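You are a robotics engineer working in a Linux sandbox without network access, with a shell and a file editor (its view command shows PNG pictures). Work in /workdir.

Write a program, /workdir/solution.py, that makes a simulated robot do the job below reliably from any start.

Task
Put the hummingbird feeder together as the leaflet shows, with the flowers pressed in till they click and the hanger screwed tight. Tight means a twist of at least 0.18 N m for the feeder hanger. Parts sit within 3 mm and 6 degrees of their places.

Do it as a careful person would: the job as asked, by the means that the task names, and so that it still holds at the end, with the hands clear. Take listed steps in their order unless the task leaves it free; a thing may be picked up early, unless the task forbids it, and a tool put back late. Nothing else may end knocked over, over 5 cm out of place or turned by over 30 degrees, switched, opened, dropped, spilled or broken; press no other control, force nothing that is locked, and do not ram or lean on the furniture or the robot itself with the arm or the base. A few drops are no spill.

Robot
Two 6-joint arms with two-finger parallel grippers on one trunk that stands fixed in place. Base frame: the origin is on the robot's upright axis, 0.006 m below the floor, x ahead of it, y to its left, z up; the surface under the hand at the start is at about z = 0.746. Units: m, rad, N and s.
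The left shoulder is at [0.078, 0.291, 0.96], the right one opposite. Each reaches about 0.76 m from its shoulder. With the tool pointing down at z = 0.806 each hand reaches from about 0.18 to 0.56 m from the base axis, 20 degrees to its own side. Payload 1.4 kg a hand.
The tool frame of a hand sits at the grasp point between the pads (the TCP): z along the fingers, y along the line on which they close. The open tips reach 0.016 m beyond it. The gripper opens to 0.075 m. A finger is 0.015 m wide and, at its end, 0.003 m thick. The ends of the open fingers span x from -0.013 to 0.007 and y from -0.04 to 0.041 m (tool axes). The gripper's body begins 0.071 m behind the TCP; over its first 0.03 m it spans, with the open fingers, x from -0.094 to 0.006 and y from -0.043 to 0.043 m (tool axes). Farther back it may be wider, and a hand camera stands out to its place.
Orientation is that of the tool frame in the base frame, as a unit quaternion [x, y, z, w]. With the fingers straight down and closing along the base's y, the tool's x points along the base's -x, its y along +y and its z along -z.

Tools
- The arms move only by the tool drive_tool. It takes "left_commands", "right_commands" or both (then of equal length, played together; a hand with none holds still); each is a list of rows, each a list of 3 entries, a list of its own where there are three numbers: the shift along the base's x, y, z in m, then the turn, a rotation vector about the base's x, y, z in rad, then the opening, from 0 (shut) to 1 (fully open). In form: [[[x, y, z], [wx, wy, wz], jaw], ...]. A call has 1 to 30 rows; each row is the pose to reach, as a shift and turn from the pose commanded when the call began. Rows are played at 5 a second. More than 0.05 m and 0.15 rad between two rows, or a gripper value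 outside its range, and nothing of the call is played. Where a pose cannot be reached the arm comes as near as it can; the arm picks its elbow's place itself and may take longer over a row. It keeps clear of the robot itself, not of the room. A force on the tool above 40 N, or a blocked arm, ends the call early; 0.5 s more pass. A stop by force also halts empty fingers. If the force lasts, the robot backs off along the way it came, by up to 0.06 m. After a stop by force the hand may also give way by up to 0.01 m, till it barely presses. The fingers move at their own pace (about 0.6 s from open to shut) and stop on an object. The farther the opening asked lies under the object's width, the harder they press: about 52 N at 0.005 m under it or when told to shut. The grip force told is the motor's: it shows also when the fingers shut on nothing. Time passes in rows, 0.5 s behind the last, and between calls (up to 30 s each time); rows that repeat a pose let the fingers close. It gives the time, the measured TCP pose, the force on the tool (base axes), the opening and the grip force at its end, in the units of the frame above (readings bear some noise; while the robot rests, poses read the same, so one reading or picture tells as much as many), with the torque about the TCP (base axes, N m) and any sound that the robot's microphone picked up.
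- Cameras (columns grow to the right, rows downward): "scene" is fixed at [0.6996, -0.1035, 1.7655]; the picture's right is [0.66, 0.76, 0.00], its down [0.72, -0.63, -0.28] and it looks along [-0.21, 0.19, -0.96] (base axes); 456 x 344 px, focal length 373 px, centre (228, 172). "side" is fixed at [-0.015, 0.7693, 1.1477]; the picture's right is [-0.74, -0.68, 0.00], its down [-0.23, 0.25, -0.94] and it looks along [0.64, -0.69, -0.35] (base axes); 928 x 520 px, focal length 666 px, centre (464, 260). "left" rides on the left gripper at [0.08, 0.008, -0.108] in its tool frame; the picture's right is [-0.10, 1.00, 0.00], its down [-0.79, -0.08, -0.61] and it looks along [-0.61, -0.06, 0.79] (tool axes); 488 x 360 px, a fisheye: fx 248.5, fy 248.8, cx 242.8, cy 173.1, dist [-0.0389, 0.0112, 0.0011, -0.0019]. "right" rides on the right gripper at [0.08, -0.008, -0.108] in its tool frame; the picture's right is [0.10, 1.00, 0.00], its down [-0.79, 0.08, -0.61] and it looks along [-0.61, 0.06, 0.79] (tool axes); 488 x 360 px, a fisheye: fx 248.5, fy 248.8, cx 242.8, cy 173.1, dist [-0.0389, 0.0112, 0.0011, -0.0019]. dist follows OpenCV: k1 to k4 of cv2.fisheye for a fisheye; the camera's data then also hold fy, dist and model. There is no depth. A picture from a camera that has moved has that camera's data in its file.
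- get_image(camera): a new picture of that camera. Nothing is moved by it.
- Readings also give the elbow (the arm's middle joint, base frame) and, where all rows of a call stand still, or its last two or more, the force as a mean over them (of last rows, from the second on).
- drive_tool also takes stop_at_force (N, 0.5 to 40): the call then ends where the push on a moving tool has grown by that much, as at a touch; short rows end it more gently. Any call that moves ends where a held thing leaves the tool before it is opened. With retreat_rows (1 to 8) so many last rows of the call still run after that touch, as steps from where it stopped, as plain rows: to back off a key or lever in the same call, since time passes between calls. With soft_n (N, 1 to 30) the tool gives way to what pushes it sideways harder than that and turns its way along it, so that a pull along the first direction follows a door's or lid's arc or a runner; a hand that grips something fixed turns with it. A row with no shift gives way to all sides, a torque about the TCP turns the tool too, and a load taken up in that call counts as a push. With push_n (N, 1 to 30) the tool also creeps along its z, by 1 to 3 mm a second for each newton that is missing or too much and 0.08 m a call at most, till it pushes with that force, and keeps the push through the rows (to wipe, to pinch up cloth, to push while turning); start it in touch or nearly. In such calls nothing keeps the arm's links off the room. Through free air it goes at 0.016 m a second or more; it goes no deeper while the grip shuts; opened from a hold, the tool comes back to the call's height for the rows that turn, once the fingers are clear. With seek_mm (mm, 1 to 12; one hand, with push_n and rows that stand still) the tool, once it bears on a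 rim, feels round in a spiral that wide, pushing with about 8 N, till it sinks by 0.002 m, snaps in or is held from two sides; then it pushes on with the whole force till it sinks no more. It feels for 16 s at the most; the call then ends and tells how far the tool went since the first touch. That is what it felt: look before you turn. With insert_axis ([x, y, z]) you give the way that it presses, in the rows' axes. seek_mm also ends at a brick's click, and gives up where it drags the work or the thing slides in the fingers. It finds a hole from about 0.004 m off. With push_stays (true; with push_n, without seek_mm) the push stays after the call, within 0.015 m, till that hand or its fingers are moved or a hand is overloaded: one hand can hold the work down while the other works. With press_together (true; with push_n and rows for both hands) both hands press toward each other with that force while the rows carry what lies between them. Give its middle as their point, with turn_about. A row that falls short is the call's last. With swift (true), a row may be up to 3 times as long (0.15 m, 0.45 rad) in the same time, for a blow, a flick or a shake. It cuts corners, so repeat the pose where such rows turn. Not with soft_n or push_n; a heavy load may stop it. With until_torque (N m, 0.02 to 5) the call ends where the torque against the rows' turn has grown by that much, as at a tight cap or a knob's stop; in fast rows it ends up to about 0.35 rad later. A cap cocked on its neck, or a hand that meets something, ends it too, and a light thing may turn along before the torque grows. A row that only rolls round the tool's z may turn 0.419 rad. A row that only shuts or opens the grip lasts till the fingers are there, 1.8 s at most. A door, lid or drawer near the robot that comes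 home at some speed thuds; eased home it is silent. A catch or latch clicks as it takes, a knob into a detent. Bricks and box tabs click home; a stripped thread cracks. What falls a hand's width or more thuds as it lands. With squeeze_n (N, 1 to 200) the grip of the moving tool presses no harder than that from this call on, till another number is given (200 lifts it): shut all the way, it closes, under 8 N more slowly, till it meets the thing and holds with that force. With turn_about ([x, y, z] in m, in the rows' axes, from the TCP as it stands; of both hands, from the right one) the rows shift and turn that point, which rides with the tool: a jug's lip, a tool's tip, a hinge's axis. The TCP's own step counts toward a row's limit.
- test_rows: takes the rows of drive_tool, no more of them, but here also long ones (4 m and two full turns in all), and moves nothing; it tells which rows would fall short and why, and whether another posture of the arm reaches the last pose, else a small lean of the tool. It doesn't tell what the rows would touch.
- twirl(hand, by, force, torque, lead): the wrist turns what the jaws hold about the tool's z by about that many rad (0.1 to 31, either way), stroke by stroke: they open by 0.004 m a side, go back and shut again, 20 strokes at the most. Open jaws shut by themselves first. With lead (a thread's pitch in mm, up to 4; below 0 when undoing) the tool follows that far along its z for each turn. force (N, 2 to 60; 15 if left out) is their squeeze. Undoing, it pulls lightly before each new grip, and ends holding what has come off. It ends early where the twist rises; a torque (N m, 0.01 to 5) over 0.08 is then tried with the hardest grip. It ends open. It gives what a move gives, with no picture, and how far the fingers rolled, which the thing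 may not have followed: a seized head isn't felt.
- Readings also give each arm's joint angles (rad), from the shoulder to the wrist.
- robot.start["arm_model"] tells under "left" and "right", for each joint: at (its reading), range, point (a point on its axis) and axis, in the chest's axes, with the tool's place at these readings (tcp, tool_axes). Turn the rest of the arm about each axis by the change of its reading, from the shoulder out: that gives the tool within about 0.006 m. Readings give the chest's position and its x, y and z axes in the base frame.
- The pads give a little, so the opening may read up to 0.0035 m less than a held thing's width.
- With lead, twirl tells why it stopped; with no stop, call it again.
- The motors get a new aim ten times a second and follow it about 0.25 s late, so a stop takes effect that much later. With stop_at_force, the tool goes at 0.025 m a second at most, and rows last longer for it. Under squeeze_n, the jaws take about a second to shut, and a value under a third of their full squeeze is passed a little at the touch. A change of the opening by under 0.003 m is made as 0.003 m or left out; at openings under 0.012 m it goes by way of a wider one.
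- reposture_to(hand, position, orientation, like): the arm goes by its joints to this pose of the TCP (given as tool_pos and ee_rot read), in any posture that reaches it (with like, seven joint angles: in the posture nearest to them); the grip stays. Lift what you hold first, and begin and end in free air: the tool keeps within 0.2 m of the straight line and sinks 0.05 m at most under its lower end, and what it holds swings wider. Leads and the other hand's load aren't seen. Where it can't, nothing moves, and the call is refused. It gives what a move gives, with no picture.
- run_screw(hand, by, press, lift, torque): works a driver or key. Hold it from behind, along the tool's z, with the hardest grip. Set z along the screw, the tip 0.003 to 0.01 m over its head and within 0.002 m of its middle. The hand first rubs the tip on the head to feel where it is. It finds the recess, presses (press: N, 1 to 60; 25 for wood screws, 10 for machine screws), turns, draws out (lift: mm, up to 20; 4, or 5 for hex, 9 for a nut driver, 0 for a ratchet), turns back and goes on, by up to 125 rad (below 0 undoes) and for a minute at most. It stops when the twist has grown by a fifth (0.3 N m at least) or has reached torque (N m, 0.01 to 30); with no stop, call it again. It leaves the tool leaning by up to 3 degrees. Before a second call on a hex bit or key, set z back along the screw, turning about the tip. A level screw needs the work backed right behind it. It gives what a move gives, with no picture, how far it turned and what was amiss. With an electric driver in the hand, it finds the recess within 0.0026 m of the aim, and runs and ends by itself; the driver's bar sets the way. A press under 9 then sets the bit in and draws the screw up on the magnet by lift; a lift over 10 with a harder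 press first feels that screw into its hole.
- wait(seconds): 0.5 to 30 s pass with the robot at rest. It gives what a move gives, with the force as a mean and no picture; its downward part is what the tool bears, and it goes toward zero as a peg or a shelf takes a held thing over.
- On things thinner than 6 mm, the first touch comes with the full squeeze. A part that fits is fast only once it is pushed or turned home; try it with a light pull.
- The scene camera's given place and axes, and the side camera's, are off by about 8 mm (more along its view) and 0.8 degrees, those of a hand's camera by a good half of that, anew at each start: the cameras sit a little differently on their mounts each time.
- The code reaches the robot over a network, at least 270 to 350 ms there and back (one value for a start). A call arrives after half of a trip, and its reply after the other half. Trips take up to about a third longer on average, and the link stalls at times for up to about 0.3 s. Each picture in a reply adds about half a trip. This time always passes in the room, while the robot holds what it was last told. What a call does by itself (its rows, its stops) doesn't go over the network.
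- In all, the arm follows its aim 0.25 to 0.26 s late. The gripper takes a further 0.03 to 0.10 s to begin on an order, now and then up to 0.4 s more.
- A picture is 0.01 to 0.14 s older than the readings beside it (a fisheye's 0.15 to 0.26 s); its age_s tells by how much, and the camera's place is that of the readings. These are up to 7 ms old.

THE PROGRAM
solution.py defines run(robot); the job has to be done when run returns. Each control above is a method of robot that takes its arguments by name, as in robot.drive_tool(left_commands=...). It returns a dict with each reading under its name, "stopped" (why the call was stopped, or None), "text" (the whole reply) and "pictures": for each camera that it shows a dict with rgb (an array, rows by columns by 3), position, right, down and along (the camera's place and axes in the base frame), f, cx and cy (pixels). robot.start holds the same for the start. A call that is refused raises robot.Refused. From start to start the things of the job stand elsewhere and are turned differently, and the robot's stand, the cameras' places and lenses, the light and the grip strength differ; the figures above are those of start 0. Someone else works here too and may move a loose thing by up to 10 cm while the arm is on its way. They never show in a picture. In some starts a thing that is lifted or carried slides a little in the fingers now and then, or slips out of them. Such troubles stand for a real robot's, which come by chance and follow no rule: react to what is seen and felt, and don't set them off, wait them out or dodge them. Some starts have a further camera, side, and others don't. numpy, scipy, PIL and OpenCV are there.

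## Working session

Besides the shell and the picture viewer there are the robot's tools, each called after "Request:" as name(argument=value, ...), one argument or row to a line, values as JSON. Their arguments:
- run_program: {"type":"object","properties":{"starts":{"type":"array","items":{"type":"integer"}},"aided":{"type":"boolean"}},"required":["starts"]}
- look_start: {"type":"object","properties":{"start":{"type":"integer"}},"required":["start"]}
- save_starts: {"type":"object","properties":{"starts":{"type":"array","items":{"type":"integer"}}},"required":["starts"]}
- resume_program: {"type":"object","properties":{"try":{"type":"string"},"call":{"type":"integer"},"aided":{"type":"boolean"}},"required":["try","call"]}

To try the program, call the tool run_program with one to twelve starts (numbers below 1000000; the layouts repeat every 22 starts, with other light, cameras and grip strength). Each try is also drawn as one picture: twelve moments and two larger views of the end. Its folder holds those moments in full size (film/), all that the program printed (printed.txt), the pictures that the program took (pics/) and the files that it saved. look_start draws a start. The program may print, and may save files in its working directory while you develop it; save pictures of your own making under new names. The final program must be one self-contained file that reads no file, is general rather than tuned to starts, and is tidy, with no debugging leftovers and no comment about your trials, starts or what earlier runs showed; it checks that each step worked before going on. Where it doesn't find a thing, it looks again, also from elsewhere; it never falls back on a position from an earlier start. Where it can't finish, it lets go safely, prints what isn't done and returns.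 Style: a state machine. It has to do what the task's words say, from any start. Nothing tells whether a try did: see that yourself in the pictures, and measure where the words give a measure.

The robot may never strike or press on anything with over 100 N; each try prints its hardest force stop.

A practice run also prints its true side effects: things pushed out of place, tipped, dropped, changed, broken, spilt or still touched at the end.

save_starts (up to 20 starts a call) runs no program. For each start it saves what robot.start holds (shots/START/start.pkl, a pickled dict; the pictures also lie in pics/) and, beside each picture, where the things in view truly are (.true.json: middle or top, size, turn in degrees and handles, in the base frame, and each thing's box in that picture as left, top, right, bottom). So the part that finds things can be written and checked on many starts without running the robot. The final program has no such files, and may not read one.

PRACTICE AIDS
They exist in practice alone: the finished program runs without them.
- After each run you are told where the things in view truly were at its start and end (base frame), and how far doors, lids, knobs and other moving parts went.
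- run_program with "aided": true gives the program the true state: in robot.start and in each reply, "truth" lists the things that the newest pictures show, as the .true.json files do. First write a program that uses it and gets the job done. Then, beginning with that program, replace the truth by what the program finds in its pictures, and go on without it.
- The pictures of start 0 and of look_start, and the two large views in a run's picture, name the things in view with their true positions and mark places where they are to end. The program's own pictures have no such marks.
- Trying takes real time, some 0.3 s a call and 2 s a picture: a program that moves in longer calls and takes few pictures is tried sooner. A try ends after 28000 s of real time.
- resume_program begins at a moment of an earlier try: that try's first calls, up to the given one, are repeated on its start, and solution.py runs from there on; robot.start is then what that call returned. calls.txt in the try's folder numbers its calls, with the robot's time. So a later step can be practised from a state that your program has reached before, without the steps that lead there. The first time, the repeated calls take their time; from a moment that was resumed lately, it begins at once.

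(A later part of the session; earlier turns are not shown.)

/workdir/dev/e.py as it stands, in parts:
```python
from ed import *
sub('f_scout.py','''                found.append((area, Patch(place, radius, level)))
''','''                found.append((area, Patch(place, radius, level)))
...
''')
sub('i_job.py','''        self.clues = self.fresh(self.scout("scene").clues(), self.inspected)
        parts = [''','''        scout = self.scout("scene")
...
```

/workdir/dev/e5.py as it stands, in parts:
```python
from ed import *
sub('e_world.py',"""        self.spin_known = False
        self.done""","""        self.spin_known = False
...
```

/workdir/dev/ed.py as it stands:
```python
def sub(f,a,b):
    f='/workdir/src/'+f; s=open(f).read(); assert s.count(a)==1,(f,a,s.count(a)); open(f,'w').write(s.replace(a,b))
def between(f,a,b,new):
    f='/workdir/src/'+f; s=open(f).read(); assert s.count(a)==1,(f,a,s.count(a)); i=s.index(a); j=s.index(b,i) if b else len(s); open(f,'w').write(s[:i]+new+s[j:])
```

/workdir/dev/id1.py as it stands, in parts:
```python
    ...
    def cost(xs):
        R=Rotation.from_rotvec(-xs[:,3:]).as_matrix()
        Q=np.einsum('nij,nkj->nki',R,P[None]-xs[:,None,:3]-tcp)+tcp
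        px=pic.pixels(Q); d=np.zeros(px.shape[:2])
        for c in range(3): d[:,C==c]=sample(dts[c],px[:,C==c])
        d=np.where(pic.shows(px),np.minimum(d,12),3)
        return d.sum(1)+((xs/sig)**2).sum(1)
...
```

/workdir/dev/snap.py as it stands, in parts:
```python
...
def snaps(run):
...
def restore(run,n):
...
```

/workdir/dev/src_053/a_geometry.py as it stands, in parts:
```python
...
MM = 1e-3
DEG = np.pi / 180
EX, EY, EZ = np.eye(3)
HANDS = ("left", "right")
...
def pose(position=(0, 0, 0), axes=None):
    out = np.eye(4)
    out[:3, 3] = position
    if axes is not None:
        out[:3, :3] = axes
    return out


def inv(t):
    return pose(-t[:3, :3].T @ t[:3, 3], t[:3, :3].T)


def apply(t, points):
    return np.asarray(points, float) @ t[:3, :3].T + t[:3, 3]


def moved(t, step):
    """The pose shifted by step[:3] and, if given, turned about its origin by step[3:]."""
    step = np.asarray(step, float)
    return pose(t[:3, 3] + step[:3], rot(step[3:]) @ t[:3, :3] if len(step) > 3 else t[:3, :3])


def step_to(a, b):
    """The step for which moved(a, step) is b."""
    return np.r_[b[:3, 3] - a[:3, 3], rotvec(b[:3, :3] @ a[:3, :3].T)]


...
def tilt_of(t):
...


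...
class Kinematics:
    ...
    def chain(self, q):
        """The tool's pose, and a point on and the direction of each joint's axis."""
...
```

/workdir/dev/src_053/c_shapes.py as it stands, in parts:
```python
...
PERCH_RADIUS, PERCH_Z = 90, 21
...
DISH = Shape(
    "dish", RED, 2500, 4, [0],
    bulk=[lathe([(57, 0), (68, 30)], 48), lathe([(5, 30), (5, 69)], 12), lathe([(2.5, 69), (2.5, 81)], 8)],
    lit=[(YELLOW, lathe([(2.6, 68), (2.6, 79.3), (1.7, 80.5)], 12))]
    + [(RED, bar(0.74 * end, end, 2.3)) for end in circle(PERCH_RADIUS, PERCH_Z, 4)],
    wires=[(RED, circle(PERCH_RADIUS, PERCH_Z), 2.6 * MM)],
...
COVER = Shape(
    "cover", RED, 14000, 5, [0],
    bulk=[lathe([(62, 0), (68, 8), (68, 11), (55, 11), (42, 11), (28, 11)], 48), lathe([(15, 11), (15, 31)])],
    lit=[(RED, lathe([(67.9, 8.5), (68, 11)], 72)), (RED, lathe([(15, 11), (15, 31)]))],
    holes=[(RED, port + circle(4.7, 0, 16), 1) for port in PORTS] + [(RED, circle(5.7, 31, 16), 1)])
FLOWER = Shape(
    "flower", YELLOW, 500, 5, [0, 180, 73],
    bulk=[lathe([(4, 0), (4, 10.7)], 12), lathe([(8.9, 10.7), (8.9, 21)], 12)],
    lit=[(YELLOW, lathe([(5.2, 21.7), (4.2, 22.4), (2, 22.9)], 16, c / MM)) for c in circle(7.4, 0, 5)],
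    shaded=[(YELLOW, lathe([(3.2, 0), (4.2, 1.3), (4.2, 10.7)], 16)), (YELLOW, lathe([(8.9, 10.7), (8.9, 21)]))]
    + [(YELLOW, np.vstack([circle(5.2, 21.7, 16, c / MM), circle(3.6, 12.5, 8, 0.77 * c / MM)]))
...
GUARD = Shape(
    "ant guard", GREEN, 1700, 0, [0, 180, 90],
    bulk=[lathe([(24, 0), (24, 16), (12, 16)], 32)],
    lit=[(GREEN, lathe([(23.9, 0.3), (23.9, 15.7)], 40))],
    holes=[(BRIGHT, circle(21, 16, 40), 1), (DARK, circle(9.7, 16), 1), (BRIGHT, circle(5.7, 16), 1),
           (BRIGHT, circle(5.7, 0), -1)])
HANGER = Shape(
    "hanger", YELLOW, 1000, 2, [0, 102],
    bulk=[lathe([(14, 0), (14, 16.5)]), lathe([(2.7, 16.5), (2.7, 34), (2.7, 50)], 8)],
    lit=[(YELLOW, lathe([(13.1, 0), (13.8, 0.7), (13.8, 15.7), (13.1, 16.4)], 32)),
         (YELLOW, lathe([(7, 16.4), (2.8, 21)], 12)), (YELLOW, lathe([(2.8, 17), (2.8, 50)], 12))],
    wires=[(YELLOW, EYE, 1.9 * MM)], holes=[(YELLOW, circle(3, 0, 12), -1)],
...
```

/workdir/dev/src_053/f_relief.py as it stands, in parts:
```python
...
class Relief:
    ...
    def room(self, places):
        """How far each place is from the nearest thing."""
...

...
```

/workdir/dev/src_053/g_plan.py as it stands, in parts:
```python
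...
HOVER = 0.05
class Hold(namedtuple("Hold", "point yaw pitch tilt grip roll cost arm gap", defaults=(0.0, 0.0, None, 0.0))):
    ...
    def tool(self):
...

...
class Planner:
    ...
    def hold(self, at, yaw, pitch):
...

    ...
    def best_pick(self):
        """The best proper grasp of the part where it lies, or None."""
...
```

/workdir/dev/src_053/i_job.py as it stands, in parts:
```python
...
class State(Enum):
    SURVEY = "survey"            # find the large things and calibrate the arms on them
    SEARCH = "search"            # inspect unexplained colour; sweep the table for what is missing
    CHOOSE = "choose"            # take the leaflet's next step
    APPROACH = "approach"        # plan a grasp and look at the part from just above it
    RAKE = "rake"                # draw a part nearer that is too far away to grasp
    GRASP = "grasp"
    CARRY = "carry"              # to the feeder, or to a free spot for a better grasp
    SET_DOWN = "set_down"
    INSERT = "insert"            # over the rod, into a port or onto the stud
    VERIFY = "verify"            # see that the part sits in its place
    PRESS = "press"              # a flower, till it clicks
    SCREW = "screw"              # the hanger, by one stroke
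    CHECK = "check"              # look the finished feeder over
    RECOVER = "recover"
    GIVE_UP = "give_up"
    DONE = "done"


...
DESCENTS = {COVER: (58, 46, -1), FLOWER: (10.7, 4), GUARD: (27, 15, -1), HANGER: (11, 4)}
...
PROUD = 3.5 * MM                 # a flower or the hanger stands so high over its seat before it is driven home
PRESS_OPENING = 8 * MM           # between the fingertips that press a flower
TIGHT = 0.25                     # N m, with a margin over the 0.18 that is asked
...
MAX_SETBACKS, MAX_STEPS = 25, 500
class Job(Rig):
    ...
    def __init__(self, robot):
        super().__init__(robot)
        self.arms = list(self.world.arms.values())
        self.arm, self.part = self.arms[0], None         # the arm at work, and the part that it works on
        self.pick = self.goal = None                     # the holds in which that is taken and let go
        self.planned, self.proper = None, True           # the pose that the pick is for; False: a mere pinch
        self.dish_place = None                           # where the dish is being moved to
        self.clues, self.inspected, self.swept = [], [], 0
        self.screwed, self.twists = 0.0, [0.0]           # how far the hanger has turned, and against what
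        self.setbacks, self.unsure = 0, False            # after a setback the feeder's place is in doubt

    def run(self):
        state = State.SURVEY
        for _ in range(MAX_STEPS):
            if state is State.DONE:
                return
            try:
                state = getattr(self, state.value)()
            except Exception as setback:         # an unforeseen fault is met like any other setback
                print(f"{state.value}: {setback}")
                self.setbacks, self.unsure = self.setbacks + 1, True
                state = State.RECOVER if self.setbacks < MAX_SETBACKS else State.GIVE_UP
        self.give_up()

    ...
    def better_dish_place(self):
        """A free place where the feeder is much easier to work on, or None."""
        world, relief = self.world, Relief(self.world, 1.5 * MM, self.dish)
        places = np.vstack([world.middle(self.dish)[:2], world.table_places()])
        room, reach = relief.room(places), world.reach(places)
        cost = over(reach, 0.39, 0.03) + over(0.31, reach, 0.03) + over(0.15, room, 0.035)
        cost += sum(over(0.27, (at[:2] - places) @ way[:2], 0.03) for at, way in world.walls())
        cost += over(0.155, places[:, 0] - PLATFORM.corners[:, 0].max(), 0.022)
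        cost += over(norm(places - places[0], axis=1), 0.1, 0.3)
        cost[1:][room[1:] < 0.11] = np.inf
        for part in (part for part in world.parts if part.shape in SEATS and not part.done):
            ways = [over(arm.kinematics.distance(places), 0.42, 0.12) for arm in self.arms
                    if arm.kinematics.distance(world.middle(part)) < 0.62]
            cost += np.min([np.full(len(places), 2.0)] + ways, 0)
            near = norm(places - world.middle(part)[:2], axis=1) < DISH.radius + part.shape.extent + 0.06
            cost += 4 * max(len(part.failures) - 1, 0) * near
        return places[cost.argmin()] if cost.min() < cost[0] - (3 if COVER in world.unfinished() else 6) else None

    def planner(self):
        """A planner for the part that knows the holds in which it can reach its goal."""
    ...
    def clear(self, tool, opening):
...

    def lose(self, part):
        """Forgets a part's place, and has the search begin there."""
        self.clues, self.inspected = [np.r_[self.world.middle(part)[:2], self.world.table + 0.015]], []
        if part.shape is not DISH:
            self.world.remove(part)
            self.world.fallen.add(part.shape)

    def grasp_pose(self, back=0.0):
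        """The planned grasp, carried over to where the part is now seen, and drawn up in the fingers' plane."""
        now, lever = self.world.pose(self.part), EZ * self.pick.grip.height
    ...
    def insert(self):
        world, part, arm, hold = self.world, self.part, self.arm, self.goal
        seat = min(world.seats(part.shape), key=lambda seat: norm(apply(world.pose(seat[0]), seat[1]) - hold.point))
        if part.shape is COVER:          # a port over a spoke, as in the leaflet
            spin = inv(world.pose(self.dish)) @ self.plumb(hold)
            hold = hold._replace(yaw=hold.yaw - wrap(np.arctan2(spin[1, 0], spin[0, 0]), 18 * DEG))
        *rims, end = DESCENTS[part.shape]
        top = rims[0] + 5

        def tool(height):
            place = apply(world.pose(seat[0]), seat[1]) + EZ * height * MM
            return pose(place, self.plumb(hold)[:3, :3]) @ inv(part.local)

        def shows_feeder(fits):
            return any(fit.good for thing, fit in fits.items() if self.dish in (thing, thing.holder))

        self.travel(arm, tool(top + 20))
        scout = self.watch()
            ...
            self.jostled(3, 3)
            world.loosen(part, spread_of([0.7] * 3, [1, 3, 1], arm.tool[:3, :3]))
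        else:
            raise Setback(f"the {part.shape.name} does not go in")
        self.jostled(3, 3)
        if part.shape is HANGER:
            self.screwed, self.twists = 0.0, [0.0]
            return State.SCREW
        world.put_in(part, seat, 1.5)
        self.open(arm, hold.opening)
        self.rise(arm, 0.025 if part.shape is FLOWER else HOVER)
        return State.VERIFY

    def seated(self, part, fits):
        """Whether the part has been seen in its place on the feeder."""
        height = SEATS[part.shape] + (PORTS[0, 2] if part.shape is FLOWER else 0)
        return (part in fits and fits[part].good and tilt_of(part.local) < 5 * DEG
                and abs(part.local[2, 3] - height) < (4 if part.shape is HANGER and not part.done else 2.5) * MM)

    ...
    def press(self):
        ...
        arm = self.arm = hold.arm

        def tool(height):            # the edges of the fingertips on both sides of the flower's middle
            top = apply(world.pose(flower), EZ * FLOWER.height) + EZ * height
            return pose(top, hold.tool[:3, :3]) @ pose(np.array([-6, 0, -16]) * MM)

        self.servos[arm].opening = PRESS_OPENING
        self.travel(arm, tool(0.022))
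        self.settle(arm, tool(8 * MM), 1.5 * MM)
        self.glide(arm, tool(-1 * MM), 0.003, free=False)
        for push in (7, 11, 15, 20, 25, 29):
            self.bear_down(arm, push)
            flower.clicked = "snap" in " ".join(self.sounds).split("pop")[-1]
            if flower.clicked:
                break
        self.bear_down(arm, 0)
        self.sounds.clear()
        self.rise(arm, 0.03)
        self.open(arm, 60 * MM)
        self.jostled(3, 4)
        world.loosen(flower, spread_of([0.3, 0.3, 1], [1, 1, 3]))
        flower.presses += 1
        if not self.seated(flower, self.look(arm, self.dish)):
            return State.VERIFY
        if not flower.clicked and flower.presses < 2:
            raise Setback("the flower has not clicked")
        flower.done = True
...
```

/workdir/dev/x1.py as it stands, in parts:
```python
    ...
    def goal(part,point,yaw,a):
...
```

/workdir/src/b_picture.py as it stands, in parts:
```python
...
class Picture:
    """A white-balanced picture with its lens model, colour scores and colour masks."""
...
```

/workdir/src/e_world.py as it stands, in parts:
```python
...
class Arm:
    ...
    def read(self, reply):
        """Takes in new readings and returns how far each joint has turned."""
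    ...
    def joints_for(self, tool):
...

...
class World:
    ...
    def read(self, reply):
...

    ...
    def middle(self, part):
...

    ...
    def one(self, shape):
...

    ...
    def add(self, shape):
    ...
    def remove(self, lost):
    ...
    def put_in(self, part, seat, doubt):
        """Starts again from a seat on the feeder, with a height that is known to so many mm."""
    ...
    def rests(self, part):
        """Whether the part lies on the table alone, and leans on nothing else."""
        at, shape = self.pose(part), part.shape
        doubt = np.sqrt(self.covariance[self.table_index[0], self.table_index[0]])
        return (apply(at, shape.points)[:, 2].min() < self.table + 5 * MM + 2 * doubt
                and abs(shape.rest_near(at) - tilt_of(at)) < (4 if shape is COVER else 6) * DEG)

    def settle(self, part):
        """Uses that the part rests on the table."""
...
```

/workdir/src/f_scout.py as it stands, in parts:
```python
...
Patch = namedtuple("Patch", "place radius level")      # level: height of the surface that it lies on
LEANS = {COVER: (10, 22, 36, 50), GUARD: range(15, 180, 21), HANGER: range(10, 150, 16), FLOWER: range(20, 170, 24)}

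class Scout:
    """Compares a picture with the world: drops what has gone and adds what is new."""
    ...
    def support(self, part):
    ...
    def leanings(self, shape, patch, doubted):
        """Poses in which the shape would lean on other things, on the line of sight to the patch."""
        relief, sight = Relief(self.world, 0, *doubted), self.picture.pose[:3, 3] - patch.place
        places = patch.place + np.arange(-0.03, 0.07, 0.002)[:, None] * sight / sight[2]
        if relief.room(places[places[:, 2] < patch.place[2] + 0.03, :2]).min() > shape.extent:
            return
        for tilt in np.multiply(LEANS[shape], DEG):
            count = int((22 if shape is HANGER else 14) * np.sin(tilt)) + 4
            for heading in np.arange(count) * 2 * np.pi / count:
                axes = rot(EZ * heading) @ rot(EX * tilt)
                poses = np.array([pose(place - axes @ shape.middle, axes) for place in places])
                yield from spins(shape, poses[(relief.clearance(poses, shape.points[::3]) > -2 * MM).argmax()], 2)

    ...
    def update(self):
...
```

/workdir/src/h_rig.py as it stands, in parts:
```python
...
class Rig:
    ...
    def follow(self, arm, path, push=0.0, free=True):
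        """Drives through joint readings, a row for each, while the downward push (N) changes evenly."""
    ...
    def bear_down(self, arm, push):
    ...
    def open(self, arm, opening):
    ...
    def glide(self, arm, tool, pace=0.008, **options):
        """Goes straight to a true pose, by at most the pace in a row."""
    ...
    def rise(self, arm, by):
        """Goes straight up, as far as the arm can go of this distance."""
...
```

```bash
cd /workdir/dev && python3 - <<'E'
from ed import *
f='i_job.py'
sub(f,'''    VERIFY = "verify"            # see that the part sits in its place
    PRESS = "press"              # a flower, till it clicks
''','''    CLICK = "click"              # push the flower in the fingers down till it clicks
    RELEASE = "release"
    VERIFY = "verify"            # see that the part sits in its place
    PRESS = "press"              # on the face of a flower that has not clicked
''')
sub(f,'''        self.dish_place = None                           # where the dish is being moved to
''','''        self.dish_place = self.seat = None               # where the dish is being moved to, or a part put in
''')
sub(f,'''        *rims, end = DESCENTS[part.shape]
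        top = rims[0] + 5
''','''        *rims, end = DESCENTS[part.shape]
        top, self.seat = rims[0] + 5, seat
        self.sounds.clear()
''')
between(f,'''        world.put_in(part, seat, 1.5)
        self.open(arm, hold.opening)''',"    def seated(",'''        return State.CLICK if part.shape is FLOWER else State.RELEASE

    def push_home(self, joints, pushes):
        """Pushes harder by steps, till the flower is heard to click."""
        for push in pushes:
            self.follow(self.arm, [joints] * 3, push, free=False)
            self.part.clicked = "snap" in " ".join(self.sounds).split("pop")[-1]
            if self.part.clicked:
                break
        self.sounds.clear()

    def click(self):
        world, arm, (cover, point) = self.world, self.arm, self.seat
        height = world.pose(self.part)[2, 3] - apply(world.pose(cover), point)[2]
        aim = arm.kinematics.chain(self.servos[arm].aim)[0]
        self.glide(arm, moved(arm.tool, step_to(arm.reading, aim) * [1, 1, 0, 1, 1, 1] - np.r_[EZ * height, 0, 0, 0]),
                   0.003, free=False)
        self.push_home(self.servos[arm].aim, PUSHES[:4])
        self.bear_down(arm, 0)
        return State.RELEASE

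    def release(self):
        self.world.put_in(self.part, self.seat, 1.5)
        self.open(self.arm, self.goal.opening)
        self.rise(self.arm, 0.025 if self.part.shape is FLOWER else HOVER)
        return State.VERIFY

''')
between(f,'''        self.settle(arm, tool(8 * MM), 1.5 * MM)
        self.glide(arm, tool(-1 * MM)''',"        self.open(arm, 60 * MM)",'''        self.settle(arm, tool(5 * MM), 1.5 * MM)
        # The fingertips come down and lift off in one move each, and never linger at a graze.
        self.push_home(arm.joints_for(tool(-1 * MM)), PUSHES)
        self.follow(arm, [arm.joints_for(tool(8 * MM))], free=False)
        self.rise(arm, 0.022)
''')
sub(f,"PRESS_OPENING = 8","PUSHES = (7, 11, 15, 20, 25, 29)    # N, on a flower\nPRESS_OPENING = 8")
E
grep -n "def click" -B14 -A18 ../src/i_job.py | head -5; grep -n "def moved" -A8 ../src/a_geometry.py; grep -n "def step_to" -A5 ../src/a_geometry.py; sed -n 110,194p ../src/g_plan.py
```

```text
396-        if part.shape is HANGER:
397-            self.screwed, self.twists = 0.0, [0.0]
398-            return State.SCREW
399-        return State.CLICK if part.shape is FLOWER else State.RELEASE
400-
71:def moved(t, step):
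72-    """The pose shifted by step[:3] and, if given, turned about its origin by step[3:]."""
73-    step = np.asarray(step, float)
74-    return pose(t[:3, 3] + step[:3], rot(step[3:]) @ t[:3, :3] if len(step) > 3 else t[:3, :3])
75-
76-
77-def step_to(a, b):
78-    """The step for which moved(a, step) is b."""
79-    return np.r_[b[:3, 3] - a[:3, 3], rotvec(b[:3, :3] @ a[:3, :3].T)]
77:def step_to(a, b):
78-    """The step for which moved(a, step) is b."""
79-    return np.r_[b[:3, 3] - a[:3, 3], rotvec(b[:3, :3] @ a[:3, :3].T)]
80-
81-
82-def turned(t, turn, centre):
                 - 0.06 * norm(places - self.world.middle(self.world.one(DISH))[:2], axis=1))
        worth[room < self.shape.radius + (0.06 if self.shape is HANGER else 0.02)] = -1
        spots = []
        while len(spots) < 10 and worth.max() > -1:
            spots.append(places[worth.argmax()])
            worth[norm(places - spots[-1], axis=1) < 0.09] = -1
        return spots

    def offer(self, hold, cost, final):
        if cost < self.next.get(hold.grasp, (np.inf,))[0]:
            self.next[hold.grasp] = cost, hold, final

    def cost_from(self, hold):
        return hold.cost + self.next.get(hold.grasp, (np.inf,))[0]

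    def add_goals(self, holds):
        for hold in holds:
            self.offer(hold, hold.cost, True)

    def add_regrasps(self):
        """Adds the ways that put the part down on the table and take it up again."""
        releases = {sign * a: sign * b for a, b in RELEASES[self.shape].items() for sign in (1, -1)}
        stops = []
        for tilt, rest in releases.items():
            at = self.shape.resting((0, 0), self.world.table + 3 * MM * (tilt != rest), tilt * DEG, -np.pi / 2)
            holds = [self.hold(at, 0, pitch) for pitch in PITCHES]
            for hold in self.rate([hold._replace(point=np.array([*spot, hold.point[2]]), yaw=yaw)
                                   for spot in self.spots for yaw in YAWS for hold in holds]):
                heading = round(hold.yaw / DEG + 180 * (rest < 0)) % 360 if rest else None
                stops.append((hold, (*hold.point[:2], heading), abs(tilt - rest)))
        for _ in range(3):
            onward = {}
            for hold, place, fall in stops:
                if not fall:
                    onward[place] = min(onward.get(place, np.inf), self.cost_from(hold))
            for hold, place, fall in stops:
                self.offer(hold, hold.cost + REGRASP_COST + (fall / 15)**2 + onward.get(place, np.inf), False)

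    def best_pick(self):
        """The best proper grasp of the part where it lies, or None."""
        at = self.world.pose(self.part)
        heading = np.arctan2(at[1, 2], at[0, 2])
        holds = self.holds(at, YAWS if abs(at[2, 2]) > 0.98 else [heading, heading + np.pi])
        if min(map(self.cost_from, holds), default=0) > REGRASP_COST + 1:
            self.add_regrasps()
        return min((hold for hold in holds if self.cost_from(hold) < np.inf), key=self.cost_from, default=None)

    def best_release(self, held):
        """For a part in the hand: the hold in which to let it go, or None, and whether that is the goal."""
        if self.cost_from(held._replace(cost=0)) > REGRASP_COST + 1:
            self.add_regrasps()
        return self.next.get(held.grasp, (0, None, False))[1:]

    def pinches(self):
        """All the ways to get the part between the fingers, proper or not, the cheapest first."""
        world, at, grip = self.world, self.world.pose(self.part), GRIPS[self.shape]
        grip = grip._replace(height={FLOWER: 15 * MM, GUARD: 8 * MM, HANGER: 9 * MM}.get(self.shape, grip.height))
        centre = apply(at, EZ * grip.height)
        bearing = min(world.arms.values(), key=lambda arm: arm.kinematics.distance(centre)).kinematics.bearing(centre)
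        rolls = {FLOWER: (0, 20, 28, 36, 44), GUARD: (0, 8, 15)}.get(self.shape, (0,))
        angles = {*product(range(-180, 180, 15), range(-40, 60, 10), [0]),
                  *product((0, -8, 8, -20, 20), [20, 35, 45, *range(50, 70, 2)], {*rolls, *np.negative(rolls)})}
        holds = self.rate([
            Hold(centre + EZ * rise * MM, bearing + swing * DEG, pitch * DEG, 0,
                 grip._replace(depth=grip.depth + short * MM), roll * DEG, rise / 4 + short / 2 + (roll / 40)**2)
            for (swing, pitch, roll), rise, short in product(angles, (0, 2, 4), (0, 3))])
        for hold in sorted(holds, key=lambda hold: hold.cost):
            fingers = apply(inv(at) @ hold.tool, gripper_at(hold.opening - 4 * MM).points)
            if all(hull.distance(fingers).min() > 0 for hull in self.shape.screens):
                yield hold

    def best_drop(self, pick, height, within):
        """The hold that sets a part down on a free place as it was picked, held so high over the table."""
        kinematics, places = pick.arm.kinematics, self.world.table_places()[::3]
        reach, way = kinematics.distance(places), norm(places - self.world.middle(self.part)[:2], axis=1)
        room = np.minimum(self.tight.room(places) - self.shape.extent * (2 if self.shape is HANGER else 1), 0.07)
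        cost = over(reach, 0.4, 0.1) + over(0.3, reach, 0.05) - room / 0.02 + way / 0.2
        drops = self.rate([
            pick._replace(point=np.r_[places[i], self.world.table + height], cost=cost[i],
                          yaw=kinematics.bearing(places[i]) + swing * DEG)
            for i in sorted(np.flatnonzero((room > 0.01) & (reach < within)), key=cost.item)[:400]
            for swing in (0, -40, 40)])
        return min((drop for drop in drops if drop.arm is pick.arm), key=lambda hold: hold.cost, default=None)

    def best_haul(self):
```

```bash
cd /workdir/dev && python3 - <<'E'
from ed import *
f='i_job.py'
between(f,"        aim = arm.kinematics.chain(self.servos[arm].aim)[0]\n","        self.push_home(self.servos",'''        self.glide(arm, moved(arm.tool, -EZ * (height + 0.5 * MM)), 0.003, free=False)
''')
sub(f,"state = State.RECOVER if self.setbacks < MAX_SETBACKS else State.GIVE_UP","state = State.RECOVER if self.setbacks < MAX_SETBACKS + 3 * self.holding else State.GIVE_UP")
sub(f,"        cost[1:][room[1:] < 0.11] = np.inf\n","        cost[1:][room[1:] < 0.11] = np.inf\n        cost[0] += 50 * (not world.rests(self.dish))\n")
sub(f,'''        if part.shape is not DISH:
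            self.world.remove(part)
            self.world.fallen.add(part.shape)
''','''        self.world.fallen.add(part.shape)
        if part.shape is not DISH:
            self.world.remove(part)
''')
sub('e_world.py',"< (4 if shape is COVER else 6) * DEG)","< {DISH: 3, COVER: 4}.get(shape, 6) * DEG)")
sub('f_scout.py',"LEANS = {COVER: (10, 22, 36, 50), GUARD: range(15, 180, 21), HANGER: range(10, 150, 16), FLOWER: range(20, 170, 24)}",
"LEANS = {DISH: (7, 14), COVER: (10, 22, 36, 50), GUARD: range(15, 180, 21), HANGER: range(10, 150, 16),\n         FLOWER: range(20, 170, 24)}")
sub('f_scout.py',"count = int((22 if shape is HANGER else 14) * np.sin(tilt)) + 4","count = int({DISH: 35, HANGER: 22}.get(shape, 14) * np.sin(tilt)) + 4")
sub('f_scout.py',"poses = np.array([pose(place - axes @ shape.middle, axes) for place in places])","poses = np.array([pose(place - axes @ middle, axes) for place in places])")
sub('f_scout.py',"""        for tilt in np.multiply(LEANS[shape], DEG):
""","""        middle = EZ * PERCH_Z * MM if shape is DISH else shape.middle        # of what has its colour
        for tilt in np.multiply(LEANS[shape], DEG):
""")
E
cat > t57.py <<'E'
from snap import *
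import time
run='054_start8029'; S,L=snaps(run); J,P=restore(run,281); W=J.world; W.fallen.add(DISH)
for n in range(281,345):
    if n not in S:
        if isinstance(L[n][2],dict) and 'left_tool_pos' in L[n][2]: W.read(L[n][2])
        continue
    c=L[n][1]['camera']; P=Picture(c,L[n][2]['pictures'][c]); t0=time.time()
    if c in HANDS: W.arms[c].reading=P.given@inv(W.arms[c].given_mount)
    W.aim(P); sc=Scout(W,P).update(); d=W.one(DISH); t=[t for t in L[n][2]['truth'] if t['name']=='feeder dish']
    print(n,c[0],' '.join(f'{p.shape.name[0]}{sc.support(p)*100:.0f}{"*" if p.holder else ""}' for p in W.parts),'tilt',round(tilt_of(W.pose(d))/DEG,1),((W.middle(d)-t[0]['centre'])*1e3).round() if t else '',W.rests(d),round(time.time()-t0,1))
    if n in (285,290):
        J.dish_place=J.better_dish_place(); J.part=d; h=J.planner().best_pick(); print(J.dish_place,h and (h.point,h.yaw,h.pitch,h.tilt,h.cost))
E
python3 t57.py
```

```text
281 l l0 r0 c90* a0 f82* f89* f79* d84 h0 f85* f89* tilt 8.0 [-6.  1. -2.] False 5.1
282 s l76 r75 c96* a79 f0* f0* f0* d94 h0 f0* f0* tilt 8.0 [-6.  0. -2.] False 0.2
285 r l89 r76 c94* a77 f91* f85* f87* d80 h0 f78* f87* tilt 7.9 [-6.  0. -2.] False 0.4
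[0.32 0.08] (array([ 0.3744, -0.0463,  0.8199]), np.float64(1.3089969389957472), np.float64(0.3490658503988659), np.float64(0.022453544806566018), np.float64(0.21447141726255747))
290 l l0 r63 c90* a0 f83* f85* f79* d77 h75 f81* f84* tilt 7.9 [-6.  0. -3.] False 0.4
[0.32 0.08] (array([ 0.3745, -0.0463,  0.8196]), np.float64(1.3089969389957472), np.float64(0.3490658503988659), np.float64(0.02411182094620791), np.float64(0.2143874502226044))
291 s l77 r74 c0* a79 f0* f0* f0* d79 h0 f0* f0* tilt 7.9 [-6.  0. -3.] False 0.1
293 l l83 r61 c97* a82 f83* f90* f75* d82 h0 f84* f93* tilt 7.9 [-6.  0. -3.] False 0.4
298 r l81 r73 c93* a0 f85* f69* f85* d80 h0 f77* f90* tilt 7.9 [-6.  0. -3.] False 0.4
299 s l80 r75 c0* a82 f0* f0* f0* d70 h0 f0* f0* tilt 7.9 [-6.  0. -3.] False 0.1
301 r l0 r71 c93* a0 f86* f80* f89* d80 h79 f71* f85* tilt 7.9 [-6.  1. -3.] False 0.4
305 r l0 r65 c93* a0 f91* f78* f86* d82 h74 f69* f92* tilt 7.8 [-6.  1. -2.] False 0.4
306 s l78 r72 c94* a83 f0* f0* f0* d92 h0 f0* f0* tilt 7.8 [-6.  1. -2.] False 0.1
309 l l0 r60 c94* a0 f80* f80* f83* d82 h67 f78* f84* tilt 7.8 [-6.  1. -2.] False 0.2
314 r l82 r69 c93* a0 f79* f73* f85* d76 h0 f87* f90* tilt 7.8 [-6.  1. -2.] False 0.2
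315 s l77 r78 c0* a84 f0* f0* f0* d86 h0 f0* f0* tilt 7.8 [-6.  1. -2.] False 0.1
316 l l75 r0 c0* a88 f0* f0* f0* d0 h0 f0* f0* tilt 7.8 [-6.  1. -2.] False 0.1
319 l l74 r57 c91* a92 f0* f80* f73* d80 h0 f84* f84* tilt 7.8 [-6.  1. -3.] False 0.2
320 s l80 r77 c89* a85 f0* f0* f0* d84 h0 f0* f0* tilt 7.8 [-6.  1. -3.] False 0.1
322 l l71 r0 c0* a81 f0* f0* f0* d0 h0 f0* f0* tilt 7.8 [-6.  1. -3.] False 0.1
324 l l96 r0 c0* a69 f0* f0* f0* d0 h0 f0* f0* tilt 7.8 [-6.  1. -3.] False 0.1
327 l l0 r0 c0* a74 f0* f0* f0* d0 h0 f0* f0* tilt 7.8 [-6.  1. -3.] False 0.1
331 l l92 r0 c0* a0 f0* f0* f0* d0 h0 f0* f0* tilt 7.8 [-6.  1. -3.] False 0.7
333 l l81 r0 c91* a0 f86* f88* f76* d70 h65 f85* f89* tilt 7.8 [-6.  1. -3.] False 0.3
334 l l82 r0 c91* a0 f87* f87* f76* d70 h69 f85* f89* tilt 7.8 [-6.  1. -3.] False 0.3
336 s l78 r77 c91* f0* f0* f0* d94 h0 f0* f0* tilt 7.8 [-6.  1. -3.] False 0.1
338 l l84 r48 c86* f71* f85* f73* d64 h0 f73* f0* tilt 7.8 [-6.  1. -3.] False 0.8
344 l l89 r0 c75* f73* f84* f72* d65 h0 f77* f86* a73 tilt 7.8 [-7.  0. -3.] False 4.7
```

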